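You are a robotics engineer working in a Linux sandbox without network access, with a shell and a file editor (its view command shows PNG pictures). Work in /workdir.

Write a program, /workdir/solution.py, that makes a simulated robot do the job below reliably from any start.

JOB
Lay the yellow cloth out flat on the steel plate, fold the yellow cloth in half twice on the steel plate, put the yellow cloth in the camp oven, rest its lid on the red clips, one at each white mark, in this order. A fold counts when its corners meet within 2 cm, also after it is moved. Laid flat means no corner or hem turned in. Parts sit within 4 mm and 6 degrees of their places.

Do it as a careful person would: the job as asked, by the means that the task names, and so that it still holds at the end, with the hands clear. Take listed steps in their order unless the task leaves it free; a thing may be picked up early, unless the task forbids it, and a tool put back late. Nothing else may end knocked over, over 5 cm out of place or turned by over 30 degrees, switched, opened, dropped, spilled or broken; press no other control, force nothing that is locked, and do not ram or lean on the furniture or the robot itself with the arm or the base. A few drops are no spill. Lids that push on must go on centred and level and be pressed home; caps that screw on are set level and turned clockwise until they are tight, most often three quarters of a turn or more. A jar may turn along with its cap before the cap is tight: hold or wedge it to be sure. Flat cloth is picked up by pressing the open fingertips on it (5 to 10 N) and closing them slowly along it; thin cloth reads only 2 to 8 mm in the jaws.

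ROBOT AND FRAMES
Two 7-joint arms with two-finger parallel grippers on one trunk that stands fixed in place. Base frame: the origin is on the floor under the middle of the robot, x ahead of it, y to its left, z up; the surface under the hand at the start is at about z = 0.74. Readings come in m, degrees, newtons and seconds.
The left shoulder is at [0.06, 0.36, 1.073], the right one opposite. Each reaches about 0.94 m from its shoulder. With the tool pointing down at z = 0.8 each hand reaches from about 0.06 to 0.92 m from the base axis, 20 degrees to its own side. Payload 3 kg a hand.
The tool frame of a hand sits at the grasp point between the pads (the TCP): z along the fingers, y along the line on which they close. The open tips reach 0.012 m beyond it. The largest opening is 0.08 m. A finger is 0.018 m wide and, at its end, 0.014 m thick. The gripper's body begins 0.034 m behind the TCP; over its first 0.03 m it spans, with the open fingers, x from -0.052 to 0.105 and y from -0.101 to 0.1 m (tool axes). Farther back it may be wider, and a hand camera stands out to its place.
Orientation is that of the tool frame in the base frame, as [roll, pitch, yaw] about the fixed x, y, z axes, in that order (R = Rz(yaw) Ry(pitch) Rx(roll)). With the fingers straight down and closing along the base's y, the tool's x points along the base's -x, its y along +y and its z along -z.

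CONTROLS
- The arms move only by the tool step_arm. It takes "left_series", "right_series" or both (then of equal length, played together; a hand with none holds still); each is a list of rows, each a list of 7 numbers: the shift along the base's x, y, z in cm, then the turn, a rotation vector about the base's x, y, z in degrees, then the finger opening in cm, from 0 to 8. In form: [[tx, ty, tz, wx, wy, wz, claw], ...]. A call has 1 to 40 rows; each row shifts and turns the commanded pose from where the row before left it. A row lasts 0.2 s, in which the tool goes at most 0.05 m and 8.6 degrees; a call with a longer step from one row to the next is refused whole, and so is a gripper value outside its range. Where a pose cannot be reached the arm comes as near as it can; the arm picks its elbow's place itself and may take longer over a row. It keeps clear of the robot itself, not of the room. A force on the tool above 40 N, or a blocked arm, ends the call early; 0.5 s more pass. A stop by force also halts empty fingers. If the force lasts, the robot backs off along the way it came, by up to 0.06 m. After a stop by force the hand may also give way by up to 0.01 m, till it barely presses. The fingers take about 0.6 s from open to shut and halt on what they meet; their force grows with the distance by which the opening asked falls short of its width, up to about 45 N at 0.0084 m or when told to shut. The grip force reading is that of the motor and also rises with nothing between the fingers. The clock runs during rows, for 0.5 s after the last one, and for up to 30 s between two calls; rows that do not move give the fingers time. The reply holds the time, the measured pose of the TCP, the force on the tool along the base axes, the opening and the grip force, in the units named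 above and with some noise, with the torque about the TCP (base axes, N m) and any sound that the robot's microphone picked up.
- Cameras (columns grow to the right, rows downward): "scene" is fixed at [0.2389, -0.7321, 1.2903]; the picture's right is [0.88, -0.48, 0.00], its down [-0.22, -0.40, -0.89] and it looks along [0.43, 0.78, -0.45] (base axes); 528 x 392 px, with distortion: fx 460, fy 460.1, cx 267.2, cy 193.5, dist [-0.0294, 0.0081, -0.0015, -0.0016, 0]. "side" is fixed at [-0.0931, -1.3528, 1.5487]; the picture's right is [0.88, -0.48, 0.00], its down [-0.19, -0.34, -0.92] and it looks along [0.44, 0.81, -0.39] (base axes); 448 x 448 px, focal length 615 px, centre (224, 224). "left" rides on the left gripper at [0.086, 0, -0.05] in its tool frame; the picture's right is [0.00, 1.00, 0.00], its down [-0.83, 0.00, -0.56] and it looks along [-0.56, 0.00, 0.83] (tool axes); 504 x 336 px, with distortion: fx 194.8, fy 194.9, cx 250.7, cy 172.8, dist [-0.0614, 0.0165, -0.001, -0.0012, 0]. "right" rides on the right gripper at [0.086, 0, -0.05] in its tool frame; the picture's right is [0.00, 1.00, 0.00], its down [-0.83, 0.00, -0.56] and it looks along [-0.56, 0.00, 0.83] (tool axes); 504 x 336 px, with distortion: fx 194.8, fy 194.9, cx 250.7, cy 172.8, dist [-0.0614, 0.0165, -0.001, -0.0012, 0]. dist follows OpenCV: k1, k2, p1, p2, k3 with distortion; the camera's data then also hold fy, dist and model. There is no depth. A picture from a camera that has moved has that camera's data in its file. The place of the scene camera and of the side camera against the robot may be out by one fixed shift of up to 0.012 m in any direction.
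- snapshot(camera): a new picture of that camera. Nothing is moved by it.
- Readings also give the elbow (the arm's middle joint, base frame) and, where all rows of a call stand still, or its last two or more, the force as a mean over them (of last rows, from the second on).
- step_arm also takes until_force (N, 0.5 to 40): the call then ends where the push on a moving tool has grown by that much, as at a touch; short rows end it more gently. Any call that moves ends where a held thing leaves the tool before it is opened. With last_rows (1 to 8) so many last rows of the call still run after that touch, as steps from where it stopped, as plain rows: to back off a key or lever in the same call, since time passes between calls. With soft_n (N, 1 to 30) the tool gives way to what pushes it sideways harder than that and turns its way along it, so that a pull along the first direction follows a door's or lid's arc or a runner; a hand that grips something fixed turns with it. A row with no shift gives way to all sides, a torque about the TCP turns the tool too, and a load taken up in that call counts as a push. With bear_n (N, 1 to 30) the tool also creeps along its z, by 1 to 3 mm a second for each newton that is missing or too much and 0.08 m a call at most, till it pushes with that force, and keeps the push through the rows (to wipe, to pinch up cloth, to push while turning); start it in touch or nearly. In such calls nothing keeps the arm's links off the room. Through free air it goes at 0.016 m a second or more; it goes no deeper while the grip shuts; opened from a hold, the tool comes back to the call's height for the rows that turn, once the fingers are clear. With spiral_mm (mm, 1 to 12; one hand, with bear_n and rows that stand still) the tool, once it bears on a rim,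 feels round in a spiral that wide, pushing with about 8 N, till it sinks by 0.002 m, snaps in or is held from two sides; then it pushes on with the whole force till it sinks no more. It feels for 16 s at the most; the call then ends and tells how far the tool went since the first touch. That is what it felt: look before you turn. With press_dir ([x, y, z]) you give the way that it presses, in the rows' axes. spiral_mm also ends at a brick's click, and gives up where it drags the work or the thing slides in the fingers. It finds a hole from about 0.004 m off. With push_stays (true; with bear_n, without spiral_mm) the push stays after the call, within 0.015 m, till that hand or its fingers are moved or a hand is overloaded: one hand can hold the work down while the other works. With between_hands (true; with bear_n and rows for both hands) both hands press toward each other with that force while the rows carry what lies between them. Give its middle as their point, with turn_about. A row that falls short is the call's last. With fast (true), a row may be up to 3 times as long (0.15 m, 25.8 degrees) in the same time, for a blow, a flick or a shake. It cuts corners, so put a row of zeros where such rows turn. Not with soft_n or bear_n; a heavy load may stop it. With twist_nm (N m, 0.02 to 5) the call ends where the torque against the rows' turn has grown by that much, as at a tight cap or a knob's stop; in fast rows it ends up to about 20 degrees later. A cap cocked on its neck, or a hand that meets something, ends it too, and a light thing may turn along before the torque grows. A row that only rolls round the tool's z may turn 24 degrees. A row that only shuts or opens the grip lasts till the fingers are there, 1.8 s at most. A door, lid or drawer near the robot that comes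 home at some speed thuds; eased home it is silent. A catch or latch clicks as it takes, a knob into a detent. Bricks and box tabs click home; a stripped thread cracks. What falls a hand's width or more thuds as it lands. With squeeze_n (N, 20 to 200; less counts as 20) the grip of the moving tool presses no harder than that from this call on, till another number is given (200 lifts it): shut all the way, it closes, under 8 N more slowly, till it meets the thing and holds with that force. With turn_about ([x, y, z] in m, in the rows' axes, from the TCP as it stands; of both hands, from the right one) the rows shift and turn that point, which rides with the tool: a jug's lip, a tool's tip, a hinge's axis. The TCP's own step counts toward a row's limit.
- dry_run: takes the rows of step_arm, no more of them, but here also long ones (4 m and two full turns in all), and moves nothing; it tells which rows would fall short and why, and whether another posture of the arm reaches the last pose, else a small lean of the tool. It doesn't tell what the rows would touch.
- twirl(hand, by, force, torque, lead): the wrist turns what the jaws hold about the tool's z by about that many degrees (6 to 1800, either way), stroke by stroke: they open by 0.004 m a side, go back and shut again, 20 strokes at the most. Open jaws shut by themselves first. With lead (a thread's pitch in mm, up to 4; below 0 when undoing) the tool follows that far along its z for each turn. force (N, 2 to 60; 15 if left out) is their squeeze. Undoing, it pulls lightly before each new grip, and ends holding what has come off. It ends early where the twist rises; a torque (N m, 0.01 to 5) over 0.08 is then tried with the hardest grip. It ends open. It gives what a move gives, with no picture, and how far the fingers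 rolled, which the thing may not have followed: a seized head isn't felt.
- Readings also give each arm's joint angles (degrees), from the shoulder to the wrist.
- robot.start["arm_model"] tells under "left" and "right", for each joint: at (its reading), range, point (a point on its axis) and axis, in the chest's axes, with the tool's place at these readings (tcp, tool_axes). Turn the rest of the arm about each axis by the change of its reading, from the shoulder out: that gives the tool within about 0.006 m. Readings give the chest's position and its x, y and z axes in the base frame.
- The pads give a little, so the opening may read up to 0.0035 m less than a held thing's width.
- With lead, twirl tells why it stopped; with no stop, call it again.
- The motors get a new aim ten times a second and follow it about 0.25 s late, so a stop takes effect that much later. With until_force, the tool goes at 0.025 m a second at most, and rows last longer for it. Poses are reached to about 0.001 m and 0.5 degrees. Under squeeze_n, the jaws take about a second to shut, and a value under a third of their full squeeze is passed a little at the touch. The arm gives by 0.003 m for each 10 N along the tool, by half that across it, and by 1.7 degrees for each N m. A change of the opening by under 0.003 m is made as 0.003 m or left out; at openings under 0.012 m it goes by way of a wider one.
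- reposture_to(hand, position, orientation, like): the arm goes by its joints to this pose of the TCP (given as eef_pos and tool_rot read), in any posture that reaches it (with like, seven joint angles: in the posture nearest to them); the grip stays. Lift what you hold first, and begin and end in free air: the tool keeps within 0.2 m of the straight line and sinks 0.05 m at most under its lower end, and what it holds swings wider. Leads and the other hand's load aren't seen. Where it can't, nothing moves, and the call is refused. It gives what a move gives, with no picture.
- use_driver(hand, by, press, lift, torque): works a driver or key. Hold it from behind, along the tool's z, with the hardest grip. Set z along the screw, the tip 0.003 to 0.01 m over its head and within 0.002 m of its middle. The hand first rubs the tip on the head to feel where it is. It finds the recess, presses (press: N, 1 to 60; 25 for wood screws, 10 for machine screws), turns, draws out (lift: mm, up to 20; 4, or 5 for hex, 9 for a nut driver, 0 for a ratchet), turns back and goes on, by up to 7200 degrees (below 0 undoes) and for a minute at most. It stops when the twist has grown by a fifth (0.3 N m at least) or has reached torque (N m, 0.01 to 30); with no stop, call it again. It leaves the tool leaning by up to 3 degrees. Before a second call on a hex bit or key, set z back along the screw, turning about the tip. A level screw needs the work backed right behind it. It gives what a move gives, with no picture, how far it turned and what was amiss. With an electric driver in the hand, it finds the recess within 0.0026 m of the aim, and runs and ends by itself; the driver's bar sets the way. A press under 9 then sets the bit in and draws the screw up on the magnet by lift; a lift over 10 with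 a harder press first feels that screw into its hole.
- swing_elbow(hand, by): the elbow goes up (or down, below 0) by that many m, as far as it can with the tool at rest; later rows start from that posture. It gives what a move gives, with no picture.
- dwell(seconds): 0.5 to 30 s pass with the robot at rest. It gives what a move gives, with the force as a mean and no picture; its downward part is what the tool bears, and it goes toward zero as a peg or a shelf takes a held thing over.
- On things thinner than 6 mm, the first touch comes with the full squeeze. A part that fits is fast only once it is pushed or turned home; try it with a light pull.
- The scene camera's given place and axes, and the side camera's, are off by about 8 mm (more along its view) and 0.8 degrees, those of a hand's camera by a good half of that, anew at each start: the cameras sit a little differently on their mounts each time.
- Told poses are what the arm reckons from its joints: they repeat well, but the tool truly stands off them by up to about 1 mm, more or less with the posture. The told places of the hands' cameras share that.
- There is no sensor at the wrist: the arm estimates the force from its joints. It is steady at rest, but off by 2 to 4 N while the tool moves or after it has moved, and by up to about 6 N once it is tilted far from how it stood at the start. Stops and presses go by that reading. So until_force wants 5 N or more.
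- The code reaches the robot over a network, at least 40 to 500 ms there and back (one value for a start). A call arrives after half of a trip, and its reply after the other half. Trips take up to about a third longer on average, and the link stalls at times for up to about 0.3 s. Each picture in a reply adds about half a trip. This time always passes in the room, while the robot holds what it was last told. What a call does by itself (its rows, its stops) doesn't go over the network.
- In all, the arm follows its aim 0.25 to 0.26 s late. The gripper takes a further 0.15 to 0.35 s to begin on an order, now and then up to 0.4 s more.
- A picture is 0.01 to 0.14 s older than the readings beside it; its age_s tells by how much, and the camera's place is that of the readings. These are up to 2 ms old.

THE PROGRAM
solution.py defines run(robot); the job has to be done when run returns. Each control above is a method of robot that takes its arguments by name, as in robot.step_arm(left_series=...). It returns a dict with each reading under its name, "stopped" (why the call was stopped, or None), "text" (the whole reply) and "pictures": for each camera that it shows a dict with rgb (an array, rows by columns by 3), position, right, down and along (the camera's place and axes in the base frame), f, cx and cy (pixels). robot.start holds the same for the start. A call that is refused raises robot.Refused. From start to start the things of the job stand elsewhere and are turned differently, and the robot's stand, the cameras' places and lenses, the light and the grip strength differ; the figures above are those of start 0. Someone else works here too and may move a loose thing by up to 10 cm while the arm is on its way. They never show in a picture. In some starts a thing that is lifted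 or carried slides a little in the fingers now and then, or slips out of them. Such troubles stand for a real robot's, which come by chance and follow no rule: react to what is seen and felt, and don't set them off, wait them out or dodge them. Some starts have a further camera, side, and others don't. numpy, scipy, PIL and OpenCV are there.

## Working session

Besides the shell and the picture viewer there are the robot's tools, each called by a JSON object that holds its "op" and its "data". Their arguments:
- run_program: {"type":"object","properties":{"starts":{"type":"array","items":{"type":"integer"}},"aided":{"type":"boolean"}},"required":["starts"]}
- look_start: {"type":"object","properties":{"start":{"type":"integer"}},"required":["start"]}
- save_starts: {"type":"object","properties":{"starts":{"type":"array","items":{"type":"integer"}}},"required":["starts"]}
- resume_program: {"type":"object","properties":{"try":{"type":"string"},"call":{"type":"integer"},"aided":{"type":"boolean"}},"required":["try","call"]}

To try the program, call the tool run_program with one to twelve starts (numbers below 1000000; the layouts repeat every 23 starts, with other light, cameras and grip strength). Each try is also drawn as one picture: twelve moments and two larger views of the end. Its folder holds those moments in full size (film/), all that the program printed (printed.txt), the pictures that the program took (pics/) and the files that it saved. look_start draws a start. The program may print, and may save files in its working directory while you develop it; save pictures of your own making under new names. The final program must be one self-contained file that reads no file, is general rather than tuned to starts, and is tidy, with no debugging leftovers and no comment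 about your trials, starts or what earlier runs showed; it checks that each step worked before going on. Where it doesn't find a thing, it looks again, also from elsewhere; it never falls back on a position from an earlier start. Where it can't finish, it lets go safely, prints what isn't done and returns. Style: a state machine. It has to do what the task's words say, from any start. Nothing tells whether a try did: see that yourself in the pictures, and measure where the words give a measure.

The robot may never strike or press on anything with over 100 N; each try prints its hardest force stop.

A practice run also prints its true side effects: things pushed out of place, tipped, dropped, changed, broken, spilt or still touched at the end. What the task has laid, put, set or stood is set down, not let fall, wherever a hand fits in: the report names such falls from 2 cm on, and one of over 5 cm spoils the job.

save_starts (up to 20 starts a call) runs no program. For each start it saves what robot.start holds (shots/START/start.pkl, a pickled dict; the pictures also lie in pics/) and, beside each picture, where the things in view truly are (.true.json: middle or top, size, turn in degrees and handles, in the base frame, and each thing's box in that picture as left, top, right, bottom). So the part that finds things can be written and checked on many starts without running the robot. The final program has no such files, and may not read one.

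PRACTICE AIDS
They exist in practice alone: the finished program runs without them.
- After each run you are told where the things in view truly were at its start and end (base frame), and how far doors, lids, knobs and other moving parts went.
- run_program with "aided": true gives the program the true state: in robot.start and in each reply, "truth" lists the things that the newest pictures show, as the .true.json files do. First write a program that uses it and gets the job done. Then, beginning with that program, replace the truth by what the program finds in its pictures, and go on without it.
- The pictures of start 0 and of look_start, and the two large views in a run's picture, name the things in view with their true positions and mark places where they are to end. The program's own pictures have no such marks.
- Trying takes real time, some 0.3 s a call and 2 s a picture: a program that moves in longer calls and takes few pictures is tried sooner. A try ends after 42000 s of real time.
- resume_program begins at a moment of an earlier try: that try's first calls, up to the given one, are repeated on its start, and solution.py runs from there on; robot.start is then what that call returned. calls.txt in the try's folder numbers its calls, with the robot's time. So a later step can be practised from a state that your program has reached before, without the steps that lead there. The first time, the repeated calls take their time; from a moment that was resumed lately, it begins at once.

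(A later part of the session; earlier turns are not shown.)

```bash
cd /workdir/runs; ls 144_start308; cat 144_start308/printed.txt | tail -20 | cut -c1-220; echo; cat 144_start312/printed.txt | tail -20 | cut -c1-220; echo;  cat 144_start305/printed.txt | tail | cut -c1-200; cat /workdir/dev/tail0.py /workdir/dev/exp26.py
```

```text
calls.txt
film
film.png
log.txt
pics
printed.txt
solution.py
v001.pkl
v002.pkl
v003.pkl
v004.pkl
v005.pkl
v006.pkl
v007.pkl
v008.pkl
v009.pkl
v010.pkl
v011.pkl
v012.pkl
v013.pkl
v014.pkl
v015.pkl
v016.pkl
v017.pkl
v018.pkl
v019.pkl
v020.pkl
v021.pkl
v022.pkl
v023.pkl
v024.pkl
v025.pkl
v026.pkl
v027.pkl
v028.pkl
v029.pkl
v030.pkl
v031.pkl
v032.pkl
v033.pkl
v034.pkl
v035.pkl
v036.pkl
v037.pkl
v038.pkl
v039.pkl
v040.pkl
v041.pkl
v042.pkl
v043.pkl
v044.pkl
v045.pkl
v046.pkl
v047.pkl
v048.pkl
v049.pkl
v050.pkl
v051.pkl
v052.pkl
v053.pkl
v054.pkl
v055.pkl
v056.pkl
v057.pkl
v058.pkl
v059.pkl
v060.pkl
v061.pkl
v062.pkl
v063.pkl
v064.pkl
v065.pkl
v066.pkl
v067.pkl
v068.pkl
v069.pkl
v070.pkl
v071.pkl
v072.pkl
v073.pkl
v074.pkl
v075.pkl
v076.pkl
v077.pkl
v078.pkl
v079.pkl
v080.pkl
v081.pkl
v082.pkl
v083.pkl
v084.pkl
v085.pkl
v086.pkl
v087.pkl
v088.pkl
v089.pkl
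v090.pkl
v091.pkl
v092.pkl
v093.pkl
v094.pkl
v095.pkl
v096.pkl
v097.pkl
v098.pkl
v099.pkl
v100.pkl
v101.pkl
v102.pkl
v103.pkl
v104.pkl
v105.pkl
v106.pkl
v107.pkl
v108.pkl
v109.pkl
v110.pkl
v111.pkl
v112.pkl
v113.pkl
v114.pkl
v115.pkl
v116.pkl
v117.pkl
v118.pkl
v119.pkl
v120.pkl
v121.pkl
v122.pkl
v123.pkl
v124.pkl
v125.pkl
v126.pkl
v127.pkl
v128.pkl
v129.pkl
v130.pkl
v131.pkl
v132.pkl
v133.pkl
v134.pkl
v135.pkl
v136.pkl
v137.pkl
done 5

done 2

done 6

# ---- dev
VAR={}
import pickle, os, traceback
LOG=open('log.txt','w')
import builtins
def log(*a): builtins.print(*a,file=LOG,flush=True)
def f3(v): return '('+' '.join('%.0f'%(x*1000) for x in v)+')'
def tcloth(truth):
    c=[t for t in truth or [] if t['name']=='yellow cloth']
    return (''.join(f3(p) for p in c[0]['own_corners'])+' %s %s'%(c[0]['lies_open'],c[0]['top_z'])) if c else ''
N=[0]; TAG=['']
def _look(self,hand):
    o=self.robot.snapshot(camera=hand); N[0]+=1
    pickle.dump(dict(pictures=o['pictures'],state={k:v for k,v in self.state.items() if k!='pictures'},truth=o.get('truth',[]),mount=self.mounts[hand],tag=TAG[0],plate=vars(PL[0]) if PL else None),open('v%03d.pkl'%N[0],'wb'))
    self.truth=o.get('truth',[])
    log('look',N[0],TAG[0],hand,self.state['t'],tcloth(o.get('truth')))
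    v=View(o['pictures'][hand],self.tcp(hand),self.axes(hand),self.width(hand),self.mounts[hand],self.table[hand]); self.table[hand]=v.table; return v
Arms.look=_look
PL=[]
_li=Laundry.__init__
def _linit(self,arms,plate,*a): _li(self,arms,plate,*a); PL[:]=[plate]; log('plate',plate)
Laundry.__init__=_linit
_play=Arms.play
def _p(self,series,**o):
    try: return _play(self,series,**o)
    finally:
        s=self.state; log(' ',s['t'],*[h[0]+f3(s[h+'_eef_pos'])+' q%.0f/%.0f/%.0f y%.0f w%.1f F'%(*np.array(s[h+'_joint angles'])[[2,4,5]],attitude(h,self.axes(h))[2],1000*s[h+'_grip_width'])+f3(np.array(s[h+'_force'])/1000) for h in series],o or '',s['stopped'] or '',*[l for l in s['text'].split('\n') if 'reach' in l or 'sound' in l.lower()])
Arms.play=_p
def variant(robot):
    import re
    m=re.search(r'start(\d+)',os.getcwd()); log(os.getcwd())
    return int(m.group(1)) if m else int(abs(robot.start['right_eef_pos'][0])*1e4+abs(robot.start['left_eef_pos'][1])*1e4)
def restore(robot,path):
    job=Job(robot); import glob
    for f in sorted(glob.glob('/workdir/runs/%s/v*.pkl'%path)):
        o=pickle.load(open(f,'rb'))
        if o['plate']: job.plate=Plate(**o['plate']); job.arms.mounts[list(o['pictures'])[0]]=o['mount']
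    if 'left_eef_pos' not in robot.start: job.arms.state=robot.dwell(seconds=0.5)
    job.laundry=Laundry(job.arms,job.plate); job.fitter=Fitter(job.arms,job.plate); job.gleaner=Gleaner(job.fitter,job.plate); return job
def scene(robot,name):
    cv2.imwrite(name+'.png',robot.snapshot(camera='scene')['pictures']['scene']['rgb'][:,:,::-1])
def handpic(robot,h,name):
    cv2.imwrite(name+'.png',robot.snapshot(camera=h)['pictures'][h]['rgb'][:,:,::-1])
def pop():
    ls=open('/workdir/dev/queue.txt').read().split('\n'); open('/workdir/dev/queue.txt','w').write('\n'.join(ls[1:])); log('VAR',ls[0]); return eval(ls[0])
def true(job,name): return [t for t in job.arms.truth if t['name']==name][0]
def errs(job,n):
    try: T=np.array(true(job,'yellow cloth')['own_corners'])
    except IndexError: return '?'
    D=np.sort(np.linalg.norm(T[:,None]-T[None],axis=2),1)
    return '[%s]'%' '.join('%.0f'%(1000*d) for d in (np.unique(D[:,1]) if n==1 else [D.max()]))

OUT=[]
def LOGRIM(*a): log('rim',*[x if isinstance(x,str) else round(float(x),4) for x in a])
def LOGCLIP(F,c):
    t=min([t for t in F.arms.truth if t['name']=='rim clip'] or [None],key=lambda t:t and length(t['centre'][:2]-c.place))
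    if t: log('clip',np.round(1000*(c.place-t['centre'][:2]),1),'%.1f'%wrap(c.yaw-t['yaw'],180),np.round(1000*c.size,1))
def LOGMARK(F,p,m):
    for o in [t for t in F.arms.truth if t['name']=='camp oven']:
        c=np.array(o['centre'][:2]); m=o['yaw']+72*round((m-o['yaw'])/72); d=p-ring(c,RIM,m); log('mark %.0f r%.1f t%.1f'%(wrap(m),1000*d@unit(m),1000*d@unit(m+90)))
def clipstate(job):
    o=true(job,'camp oven'); out=[]
    for t in job.arms.truth:
        if t['name']=='rim clip' and t['centre'][2]>0.775:
            d=np.array(t['centre'][:2])-o['centre'][:2]; a=wrap(heading(d)-o['yaw'],72)
            out.append([1000*(length(d)-RIM),1000*RIM*np.radians(a),1000*t['centre'][2]-827,wrap(t['yaw']-90-heading(d),180)])
    return '%d clips r%.0f t%.0f z%.0f a%.0f'%(len(out),*np.abs(out).max(0))
def LOGFAIL(state): log(traceback.format_exc()); OUT.append('!'+state.__name__)
def stackrel(job):
    try: Q=corners(job)
    except IndexError: return ''
    Q=Q[np.argsort(Q[:,2])]; return ''.join(f3(q[:2]) for q in (Q-Q[0])[1:]) if TAG[0]=='inspect' else ''
def LOGBOX(job):
    b=job.box; log(b); a=job.cloth.area/CLOTH**2
    if job.done>=2 and a<0.35: OUT.append('%s%s%s:%.0f+%.0f'%('OV' if TAG[0]=='check_stowed' else 'F2',errs(job,2),VAR.pop('w',''),*1000*b.size)+stackrel(job))
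    elif job.done>=1 and a<0.6: OUT.append('F1'+errs(job,1)+VAR.pop('w',''))
    else: OUT.append('%.2f'%a)
def LOGLID(job,lid,seat):
    try: t=true(job,'camp oven lid'); o=true(job,'camp oven'); OUT.append('lid'+f3(np.subtract(t['centre'],o['centre']))+'%.0f/%.0f'%(wrap(t['yaw']-o['yaw'],180),t['tilt']))
    except IndexError: OUT.append('lid'+f3(lid.centre-seat.centre))
def LOGEARS(job,h,g):
    try:
        T=np.array(true(job,'yellow cloth')['own_corners']); b=job.box
        T=np.array([T[np.argmin(np.linalg.norm(T[:,:2]-b.corner(k),axis=1))]-at(b.corner(k),0.741) for k in range(4)])
        log('ears',f3(h),'gaps',f3(g),'true z',f3(T[:,2]),'d',f3(np.linalg.norm(T,axis=1))); OUT.append('E'+f3(np.linalg.norm(T,axis=1)))
    except IndexError: OUT.append('E?')
NP=[0]
def PIC(L,tag):
    a=L.arms
    if tag=='pinch': VAR['w']='%.1f/%.1f'%tuple(1000*a.width(h) for h in HANDS); log('STEP pinch',VAR['w'])
    elif tag=='placed': Q=loc(L,0); log('PLACED',f3(np.r_[L.plate.local(a.tcp('left'))-[L.plate.brink,0],a.tcp('left')[2]-0.741]),*[f3(q) for q in Q]); OUT.append('tab%.0f,%.0f'%tuple(1000*((np.sort(Q[:,2])[2:]-0.016)/0.9)))
    elif VAR.get('pic'):
        log('STEP',tag,tcloth(a.robot.snapshot(camera='scene').get('truth')))
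def loc(L,v): 
    L.arms.truth=L.arms.robot.snapshot(camera='scene').get('truth',[]) if VAR.get('aid',1) else []
    T=[t for t in L.arms.truth if t['name']=='yellow cloth']
    return np.array([np.r_[L.plate.local(q)-[L.plate.brink,v],q[2]-0.741] for q in sorted(T[0]['own_corners'])]) if T else np.zeros((4,3))
def LOGSTRIP(job):
    o,v,t=job.offered; Q=loc(job.laundry,v); log('STRIP %.1f %.0f %.1f'%(1000*o,1000*v,t),*[f3(q) for q in Q]); OUT.append('ov%.0f'%(1000*o)+f3(Q[0,::2])+f3(Q[1,::2]))
def LOGEND(L,v,ends,sides):
    Q=loc(L,v); log('END',f3(ends),f3(sides),*[f3(q) for q in Q]); OUT.append('e%.0f/%.0f,%.0f'%(1000*np.mean(ends),*1000*Q[:2,0]))
def corners(job): return np.array(true(job,'yellow cloth')['own_corners'])
def LOGATT(A,m):
    k=np.argsort(m)[:3]; nm=lambda v:'U' if v[2]>0.5 else 'D' if v[2]<-0.5 else '%.0f'%heading(v)
    t=' '.join('%s/%s:%.0f'%(nm(A[i][0]),nm(A[i][1]),m[i]) for i in k); log('ATT',t); OUT.append('A'+t.split()[0])
def LOGSTRAY(job,c,floor):
    t=min([t for t in job.arms.truth if t['name']=='rim clip'] or [None],key=lambda t:t and length(t['centre'][:2]-c.place))
    OUT.append('S r%.0f'%(1000*length(c.place-job.oven.centre)))
    if t: log('stray',f3(c.place),'%.3f'%floor,np.round(1000*(c.place-t['centre'][:2]),1),'%.1f'%wrap(c.yaw-t['yaw'],90),np.round(1000*c.size,1),t['centre'],t['tilt'])
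_print=print
def print(*a): log(*a); OUT.append('') if 0 else None
def run(robot):
    k=variant(robot); job=Job(robot)
    try: job.run()
    except Exception: log(traceback.format_exc()); OUT.append('CRASH')
    with suppress(Exception): job.arms.truth=robot.snapshot(camera='scene')['truth']; OUT.append(clipstate(job))
    log('OUT',*OUT); _print('done',job.done)
```

```bash
cd /workdir/dev; sed -n 168,215p src/80_job.py; cat src/75_fitter.py
```

```text
        LOGBOX(self)
        if self.done >= 2 and self.cloth.overhangs:
            return self.draw_in
        if self.done >= 2 and box.fits(CLOTH / 2 + 0.003, CLOTH / 2 + 0.003, 0.013, 0.013) and box.size.sum() < CLOTH + 0.0115:
            self.done, self.depth = 3, box.size[0]
            return self.draw_oven if self.oven_start is None else self.offer
        if self.done >= 2 and box.size.max() < 0.65 * CLOTH:
            return self.reopen
        lengthwise = int(box.size[0] > box.size[1])
        if self.done in (1, 2) and box.fits(CLOTH, CLOTH / 2, 0.017, np.roll((0.016, 0.01, 0.01, 0.016), -lengthwise)):
            self.done = 2
            return self.offer_end if lengthwise else self.turn_strip
        self.done, share = 0, self.cloth.area / CLOTH ** 2
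        if not on_plate:
            return self.hang
        if self.last_lay != 'curled' and box.fits(CLOTH, CLOTH, 0.0125, 0.025):
            home = length(box.centre - plate.point(*FLAT_HOME)) < 0.02 and abs(wrap(box.yaw - plate.yaw, 90)) < 5
            return self.check_corners if home else self.smooth
        if self.last_lay == 'out' and share > 0.85:
            return self.smooth
        return self.unfold if self.last_lay in ('drawn', 'out') and share < 0.57 else self.spread

    def hang(self):
        """Draw the cloth out by one point."""
        def fit(grip):
            u = self.plate.local(grip[0])[0]
            return length(grip[0] - SHOULDER['left']) < PLUMB_REACH and u > self.plate.brink + 0.03

        grips = sorted(self.cloth.single_grips(), key=fit, reverse=True)
        self.last_lay, self.hem_yaw, self.slides, self.draws, self.misses = None, None, 0, 0, self.misses + 1
        OUT.append('h')
        self.laundry.hang_by_one(*grips[(self.misses - 1) % len(grips)])
        self.misses, self.cloth_place = 0, None
        return self.inspect

    def unfold(self):
        """Lift the top layer by its middle, so that a doubled cloth falls open."""
        self.last_lay, self.slides, self.draws = None, 0, 0
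        OUT.append('unfold')
        self.laundry.hang_by_one(self.cloth.centre, unit(self.plate.yaw))
        return self.inspect

    def reopen(self):
        """Take a badly folded cloth by the open end of its top layer and draw it out."""
        box = self.box
        self.done, self.last_lay, self.slides, self.draws = 0, None, 0, 0
        OUT.append('R')
        self.laundry.hang_by_one(box.corner(2) - 0.04 * box.diagonal(2), unit(box.yaw))
# ---------------------------------------------------------------- handling the oven, the clips and the lid

CAMERA = np.array([0.086, 0.0, -0.05])      # a hand camera's place in its tool frame
CLOSE_UP = 0.125                # the camera's height over a clip or its place
OVERVIEW = 0.24                 # and over the oven or the lid


def leaning(toward):
    """Fingers swung toward a heading, which adds reach and points the camera straight down."""
    return tool(toward + 180, -30)


class Fitter:
    """What the hands do to the oven, the clips and the lid.

    A part and its place are looked at from like poses, so that the camera's errors cancel.
    """

    def __init__(self, arms, plate):
        self.arms, self.z = arms, plate.z

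    def viewpoint(self, hand, xy, z, toward, opening=None):
        """The pose that puts the camera at this place, or as near to it as the arm reaches."""
        arm, axes = xy - SHOULDER[hand], leaning(toward)
        camera = at(SHOULDER[hand] + arm * min(1.0, (0.89 if z < self.z + 0.24 else 0.84) / length(arm)), z)
        return Pose(camera - axes @ CAMERA, axes, opening)

    def look_down(self, hand, xy, z, toward=0.0, opening=None):
        pose = self.viewpoint(hand, xy, z, toward, opening)
        shift = pose.place - self.arms.tcp(hand)
        if length(shift[:2]) > 0.15 or abs(shift[2]) > 0.07 or np.trace(pose.axes.T @ self.arms.axes(hand)) < 2.9:
            self.arms.fly(hand, Pose(at(pose.place, max(pose.place[2], self.z + 0.17)), pose.axes, opening))
        self.arms.arrive({hand: pose})
        return self.arms.look(hand)

    def see_round(self, hand, around, radius, z, back=0.0):
        """A view of a round edge from above its middle, or from so far back; and where that middle is."""
        for _ in range(3):
            view = self.look_down(hand, around - [back, 0], z + OVERVIEW, opening=None if self.arms.holds(hand) else 8)
            around, last = vote_circle(view, around, 0.16, radius, z), around
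            if length(around - last) < 0.025:
                break
        return view, around

    def see_oven(self, around, yaw=None, back=0.055):
        """The oven, and the view in which it was found."""
        view, around = self.see_round('right', around, RIM - WALL / 2, self.z + RIM_TOP, back)
        return find_oven(view, around, self.z, yaw), view

    def see_lid(self, hand, around, z):
        return find_lid(*self.see_round(hand, around, LID - WALL, z + LID_EDGE), z)

    def draw_oven(self, oven, shift, turn):
        """Pinch the oven's wall and draw it along; taken beside the line of pull, it turns by itself."""
        arms, side = self.arms, heading(shift) - np.degrees(np.arcsin(np.clip(0.06 * np.radians(turn) / length(shift), -0.7, 0.7)))

        def way(share, height, opening=None):
            angle = side + share * turn
            return {'right': Pose(at(ring(oven.centre + share * shift, RIM, angle), self.z + RIM_TOP + height), tool(angle - 90), opening)}

        arms.travel(way(0, 0.07, 3))
        arms.arrive(way(0, 0.025))
        if arms.move(way(0, 0.001), step=0.004, until_force=10):
            raise Trouble('the fingers met the rim of the oven')
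        try:
            arms.work(('right',), [0, 0])
            if not 0.002 < arms.width('right') < 0.01:
                raise Trouble('the wall of the oven is not in the fingers')
            arms.move(way(1, 0.001), step=0.004, turn=2)
        finally:
            arms.work(('right',), [3, 3])
        arms.rise(('right',), self.z + RIM_TOP + 0.06)

    def clip_grip(self, xy, toward, z):
        """The pose whose fingertips stand on a rail or rim of height z, at the two ends of a clip at xy."""
        axes = leaning(toward)
        return Pose(at(xy - 0.0025 * unit(toward), z) - TIP * axes[:, 2], axes)

    def see_clip(self, place, top, toward):
        """A clip from straight above, followed a little way if it is not quite at this place."""
        for _ in range(3):
            view = self.look_down('right', place, top + CLOSE_UP, toward, 3.2)
            seen = [clip for clip in find_clips(view, place, 0.035, top) if clip.size[0] > CLIP[0] - 0.003]
            if not seen:
                break
            if length(seen[0].place - place) < 0.008:
                return seen[0]
            place = seen[0].place
        raise Slipped('the clip is not where it should be')

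    def take_clip(self, clip, seat, toward):
        """Lift a clip by its ends off what it sits on; returns how far ahead of and above the intended grip it is held."""
        arms = self.arms
        LOGCLIP(self, clip)
        toward += wrap(clip.yaw + 90 - toward, 180)
        arms.move({'right': self.clip_grip(clip.place, toward, seat + 0.03)})
        arms.arrive({'right': self.clip_grip(clip.place, toward, seat + 0.009)}, within=0.0006, step=0.02)
        if arms.move({'right': Pose(arms.tcp('right') - 0.0078 * UP)}, step=0.003, until_force=12):
            raise Trouble('the fingers met the clip too soon')
        arms.work(('right',), [0, 0, 0])
        self.check_clip()
        grip = arms.tcp('right') - self.clip_grip(clip.place, toward, seat).place
        arms.move({'right': Pose(arms.tcp('right') + 0.022 * UP)}, step=0.006)
        self.check_clip()
        return grip[:2] @ unit(toward), grip[2]

    def check_clip(self):
        if abs(self.arms.width('right') - CLIP[0] + 0.001) > 0.003:
            raise Slipped('the clip is not in the fingers')

    def facing(self, oven, mark):
        """The heading, inward or outward, that the right hand leans to at a mark."""
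        reach = heading(ring(oven.centre, RIM, mark) - SHOULDER['right']) - 25
        return reach + wrap(mark - reach, 180)

    def see_mark(self, oven, mark):
        """Carry the held clip to a mark; returns the middle of the rim there."""
        arms, seat = self.arms, self.z + RIM_TOP
        pose = self.viewpoint('right', ring(oven.centre, RIM - 0.014, mark), seat + CLIP_BACK + CLOSE_UP, self.facing(oven, mark))
        arms.carry('right', pose)
        place = spot_mark(arms.look('right'), ring(oven.centre, RIM - WALL / 2, mark), mark, seat)
        LOGMARK(self, place, mark)
        return place

    def set_clip(self, place, seat, toward, grip):
        """Lower the held clip onto the rim, feeling for its slot, and let go once it is borne."""
        arms = self.arms
        for offset in (0, 0.8, -0.8, 1.6, -1.6, 2.4, -2.4, 3.2, -3.2):
            self.check_clip()
            aim = self.clip_grip(place + (grip[0] + offset / 1000) * unit(toward), toward, seat + grip[1])
            arms.arrive({'right': Pose(aim.place + 0.022 * UP, aim.axes)}, within=0.0005, step=0.02)
            borne = arms.move({'right': Pose(arms.tcp('right') - 0.031 * UP)}, step=0.003, until_force=8)
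            short = arms.tcp('right')[2] - aim.place[2]
            if borne and abs(short) < 0.006:
                break
            arms.move({'right': Pose(at(arms.tcp('right'), aim.place[2] + 0.024))}, step=0.01)
            if short < 0:
                raise Trouble('there is no rim under the clip')
        else:
            raise Trouble('the clip does not go over the rim')
        OUT.append('%.0f' % (offset * 10))
        arms.work(('right',), [3.2, 3.2])
        arms.move({'right': Pose(arms.tcp('right') + 0.03 * UP)}, step=0.012)

    def draw_lid(self, lid, goal):
        """Hook the left fingertips behind the lid's raised edge and draw it along the table."""
        arms, way = self.arms, unit(heading(goal - lid.centre))
        lean = np.interp(length(lid.centre - SHOULDER['left']), (0.9, 0.95), (30, 40))
        axes = tool(heading(lid.centre - SHOULDER['left']) + 180, -lean)

        def tips(xy, height):
            return {'left': Pose(at(xy, self.z + height) - TIP * axes[:, 2], axes, 0)}

        hook, low = lid.centre + (LID - 0.029) * way, LID_TOP + 0.008
        arms.travel(tips(hook + 0.03 * way, 0.1))
        arms.arrive(tips(hook, 0.04))
        if arms.move(tips(hook, low), step=0.004, until_force=10):
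            raise Trouble('the fingers met the lid too soon')
        arms.move(tips(goal + (LID - 0.015) * way, low), step=0.008)
        arms.move(tips(goal + (LID - 0.025) * way, 0.03), tips(goal + (LID - 0.025) * way, 0.1), step=0.02)

    def lid_grip(self, hand, lid, height=0.0, opening=None):
        yaw = -90 * SIDE[hand] + wrap(lid.yaw + 90 * SIDE[hand], 180)
        return {hand: Pose(at(lid.centre, lid.z + HANDLE - 0.004 + height), tool(yaw), opening)}

    def take_lid(self, hand, lid):
        arms = self.arms
        arms.travel(self.lid_grip(hand, lid, 0.07, 5))
        arms.arrive(self.lid_grip(hand, lid, 0.035), within=0.001)
        if arms.move(self.lid_grip(hand, lid), step=0.005, until_force=10):
            raise Trouble('the fingers met the lid too soon')
        arms.work((hand,), [0, 0, 0])
        self.check_lid(hand)

    def carry_lid(self, hand, goal):
        """Take the held lid to where the Lid goal says and lower it; returns how far above that it comes to rest."""
        arms, now, aim = self.arms, self.arms.tcp(hand), self.lid_grip(hand, goal, 0.013)[hand]
        yaw = attitude(hand, arms.axes(hand))[2]
        axes = tool(yaw + wrap(goal.yaw - yaw, 180))
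        high = max(now[2], aim.place[2] - 0.013)
        high += 0.025 if high > self.z + LID_SEAT else 0.015
        arms.move({hand: Pose(at(now, high))}, step=0.008)
        arms.move({hand: Pose(at(aim.place, high), axes)}, step=0.02, turn=5)
        arms.arrive({hand: Pose(aim.place, axes)}, within=0.001, step=0.006)
        self.check_lid(hand)
        arms.move({hand: Pose(arms.tcp(hand) - 0.02 * UP)}, step=0.002, until_force=8)
        return arms.tcp(hand)[2] - aim.place[2] + 0.013

    def leave_lid(self, hand):
        self.arms.work((hand,), [2, 3, 4, 5])
        self.arms.move({hand: Pose(self.arms.tcp(hand) + 0.06 * UP)}, step=0.02)

    def check_lid(self, hand):
        if not 0.008 < self.arms.width(hand) < 0.016:
            raise Slipped('the handle of the lid is not in the fingers')
```

```bash
cd /workdir/runs; grep -n -E "rest_lid|rescue_lid|fetch_lid|Trouble|Unseen|Slipped|Error" 144_start308/log.txt | tail -40 | cut -c1-200; tail -100 144_start308/log.txt | head -70 | cut -c1-200
```

```text
1115:    raise Trouble('the lid is not in sight')
1116:<run_path>.Trouble: the lid is not in sight
1118:rescue_lid: the lid is not in sight
1121:look 126 rescue_lid right 1764.2 (770 -324 780)(767 -323 774)(768 -327 767)(754 -317 777) 0.27 0.785
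1123:look 127 rescue_lid right 1765.6 (770 -324 780)(767 -323 774)(768 -327 767)(754 -317 777) 0.27 0.785
1125:look 128 rescue_lid right 1767.0 (770 -324 780)(767 -323 774)(768 -327 767)(754 -317 777) 0.27 0.785
1130:  File "solution.py", line 2228, in rescue_lid
1136:    raise Trouble('the lid is not in sight')
1137:<run_path>.Trouble: the lid is not in sight
1139:rescue_lid: the lid is not in sight
1142:look 129 rescue_lid right 1770.6 (770 -324 780)(767 -323 774)(768 -327 767)(754 -317 777) 0.27 0.785
1144:look 130 rescue_lid right 1772.0 (770 -324 780)(767 -323 774)(768 -327 767)(754 -317 777) 0.27 0.785
1146:look 131 rescue_lid right 1773.5 (770 -324 780)(767 -323 774)(768 -327 767)(754 -317 777) 0.27 0.785
1151:  File "solution.py", line 2228, in rescue_lid
1157:    raise Trouble('the lid is not in sight')
1158:<run_path>.Trouble: the lid is not in sight
1160:rescue_lid: the lid is not in sight
1163:look 132 rescue_lid right 1776.9 (770 -324 780)(767 -323 774)(768 -327 767)(754 -317 777) 0.27 0.785
1165:look 133 rescue_lid right 1778.5 (770 -324 780)(767 -323 774)(768 -327 767)(754 -317 777) 0.27 0.785
1167:look 134 rescue_lid right 1780.0 (770 -324 780)(767 -323 774)(768 -327 767)(754 -317 777) 0.27 0.785
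1178:  File "solution.py", line 2228, in rescue_lid
1188:    raise Slipped('the handle of the lid is not in the fingers')
1189:<run_path>.Slipped: the handle of the lid is not in the fingers
1191:rescue_lid: the handle of the lid is not in the fingers
1198:look 135 rescue_lid right 1804.2 (770 -324 780)(767 -323 774)(768 -327 767)(754 -317 777) 0.27 0.785
1208:  File "solution.py", line 2228, in rescue_lid
1218:    raise Slipped('the handle of the lid is not in the fingers')
1219:<run_path>.Slipped: the handle of the lid is not in the fingers
1221:rescue_lid: the handle of the lid is not in the fingers
1228:look 136 rescue_lid right 1825.3 (770 -324 780)(767 -323 774)(768 -327 767)(754 -317 777) 0.27 0.785
1238:  File "solution.py", line 2228, in rescue_lid
1248:    raise Slipped('the handle of the lid is not in the fingers')
1249:<run_path>.Slipped: the handle of the lid is not in the fingers
1251:rescue_lid: the handle of the lid is not in the fingers
1258:look 137 rescue_lid right 1847.4 (770 -324 780)(767 -323 774)(768 -327 767)(754 -317 777) 0.27 0.785
1268:  File "solution.py", line 2228, in rescue_lid
1278:    raise Slipped('the handle of the lid is not in the fingers')
1279:<run_path>.Slipped: the handle of the lid is not in the fingers
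1281:rescue_lid: the handle of the lid is not in the fingers
1285:OUT 0.33 h 0.65 d97 0.77 o192 1.04 sm 1.03 s-105 1.02 sm 1.03 d194 0.96 !spread 0.32 h 0.40 h 0.45 h 0.37 h 0.67 s-42 0.69 s-12 0.69 d134 0.81 o179 1.04 sm 1.04 E(5 14 8 2) 1.05 E(5 8 8 2) F1[8 1
    ~~~~~~~~~~~~~~^^^^^^
  File "solution.py", line 1532, in check_lid
    raise Slipped('the handle of the lid is not in the fingers')
<run_path>.Slipped: the handle of the lid is not in the fingers

rescue_lid: the handle of the lid is not in the fingers
  1794.8 l(564 384 992) q100/-72/23 y-180 w49.5 F(0 -1 1) r(780 -237 876) q3/-2/55 y120 w50.2 F(-0 0 0)  
  1795.8 r(780 -237 933) q3/-2/60 y120 w50.2 F(-2 -0 -2)  
  1797.4 r(750 -242 979) q4/-2/61 y120 w80.1 F(-1 -0 0)  
  1800.2 r(702 -258 991) q25/-34/16 y181 w80.1 F(-2 -1 -1)  
  1803.1 r(731 -236 1014) q70/-70/40 y180 w80.1 F(-2 -0 -1)  
  1804.2 r(730 -236 1014) q70/-70/40 y180 w80.1 F(-2 0 1)  
look 135 rescue_lid right 1804.2 (770 -324 780)(767 -323 774)(768 -327 767)(754 -317 777) 0.27 0.785
rim 123.0 0.5854 -0.0026
  1805.8 r(730 -236 1014) q70/-70/40 y180 w49.9 F(-2 -0 1)  
  1809.7 r(778 -235 947) q3/-2/62 y120 w49.9 F(-1 1 0)  
  1810.8 r(778 -235 912) q3/-2/58 y120 w49.9 F(-2 1 -0)  
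  1813.1 r(779 -235 876) q3/-2/54 y120 w49.9 F(-2 1 1) {'until_force': 10} 
  1814.8 r(779 -235 877) q3/-2/54 y120 w0.0 F(-2 1 1)  
Traceback (most recent call last):
  File "solution.py", line 1750, in run
    state = state()
  File "solution.py", line 2228, in rescue_lid
    self.move_lid('right', fitter.see_lid('right', self.lid_place, z + LID_SEAT + 0.004), free)
    ~~~~~~~~~~~~~^^^^^^^^^^^^^^^^^^^^^^^^^^^^^^^^^^^^^^^^^^^^^^^^^^^^^^^^^^^^^^^^^^^^^^^^^^^^^^
  File "solution.py", line 2186, in move_lid
    self.fitter.take_lid(hand, lid)
    ~~~~~~~~~~~~~~~~~~~~^^^^^^^^^^^
  File "solution.py", line 1510, in take_lid
    self.check_lid(hand)
    ~~~~~~~~~~~~~~^^^^^^
  File "solution.py", line 1532, in check_lid
    raise Slipped('the handle of the lid is not in the fingers')
<run_path>.Slipped: the handle of the lid is not in the fingers

rescue_lid: the handle of the lid is not in the fingers
  1816.5 l(564 384 992) q100/-72/23 y-180 w49.5 F(-1 -1 -0) r(779 -235 877) q3/-2/54 y120 w49.9 F(-2 1 1)  
  1817.6 r(778 -234 932) q3/-2/60 y120 w49.9 F(-1 -0 -1)  
  1818.7 r(750 -240 980) q4/-2/61 y120 w80.1 F(-2 1 -2)  
  1821.5 r(702 -258 989) q26/-34/15 y181 w80.1 F(0 0 -0)  
  1824.3 r(729 -236 1013) q70/-70/40 y180 w80.1 F(-2 -0 -1)  
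  1825.3 r(729 -233 1014) q70/-71/39 y180 w80.1 F(-1 -0 -1)  
look 136 rescue_lid right 1825.3 (770 -324 780)(767 -323 774)(768 -327 767)(754 -317 777) 0.27 0.785
rim 125.0 0.568 -0.0029
  1827.0 r(729 -233 1013) q70/-71/39 y180 w49.9 F(-1 -1 -1)  
  1830.9 r(779 -235 947) q2/-2/62 y120 w49.9 F(-2 0 1)  
  1831.9 r(779 -236 911) q2/-2/58 y120 w49.9 F(-1 -0 1)  
  1834.2 r(780 -235 878) q2/-2/55 y120 w49.9 F(-1 0 0) {'until_force': 10} 
  1836.1 r(780 -235 877) q2/-2/54 y120 w0.0 F(-2 -0 -0)  
Traceback (most recent call last):
  File "solution.py", line 1750, in run
    state = state()
  File "solution.py", line 2228, in rescue_lid
    self.move_lid('right', fitter.see_lid('right', self.lid_place, z + LID_SEAT + 0.004), free)
    ~~~~~~~~~~~~~^^^^^^^^^^^^^^^^^^^^^^^^^^^^^^^^^^^^^^^^^^^^^^^^^^^^^^^^^^^^^^^^^^^^^^^^^^^^^^
  File "solution.py", line 2186, in move_lid
    self.fitter.take_lid(hand, lid)
    ~~~~~~~~~~~~~~~~~~~~^^^^^^^^^^^
  File "solution.py", line 1510, in take_lid
    self.check_lid(hand)
    ~~~~~~~~~~~~~~^^^^^^
  File "solution.py", line 1532, in check_lid
    raise Slipped('the handle of the lid is not in the fingers')
<run_path>.Slipped: the handle of the lid is not in the fingers

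rescue_lid: the handle of the lid is not in the fingers
  1837.8 l(564 384 993) q100/-72/23 y-180 w49.5 F(-0 -1 1) r(780 -235 877) q2/-2/54 y120 w49.7 F(-2 -1 -1)  
  1838.8 r(780 -235 933) q3/-2/60 y120 w49.7 F(0 0 -1)  
  1840.4 r(750 -240 980) q3/-2/61 y120 w79.9 F(-1 0 -1)  
  1843.4 r(702 -258 990) q25/-34/16 y181 w79.9 F(0 -1 1)  
```

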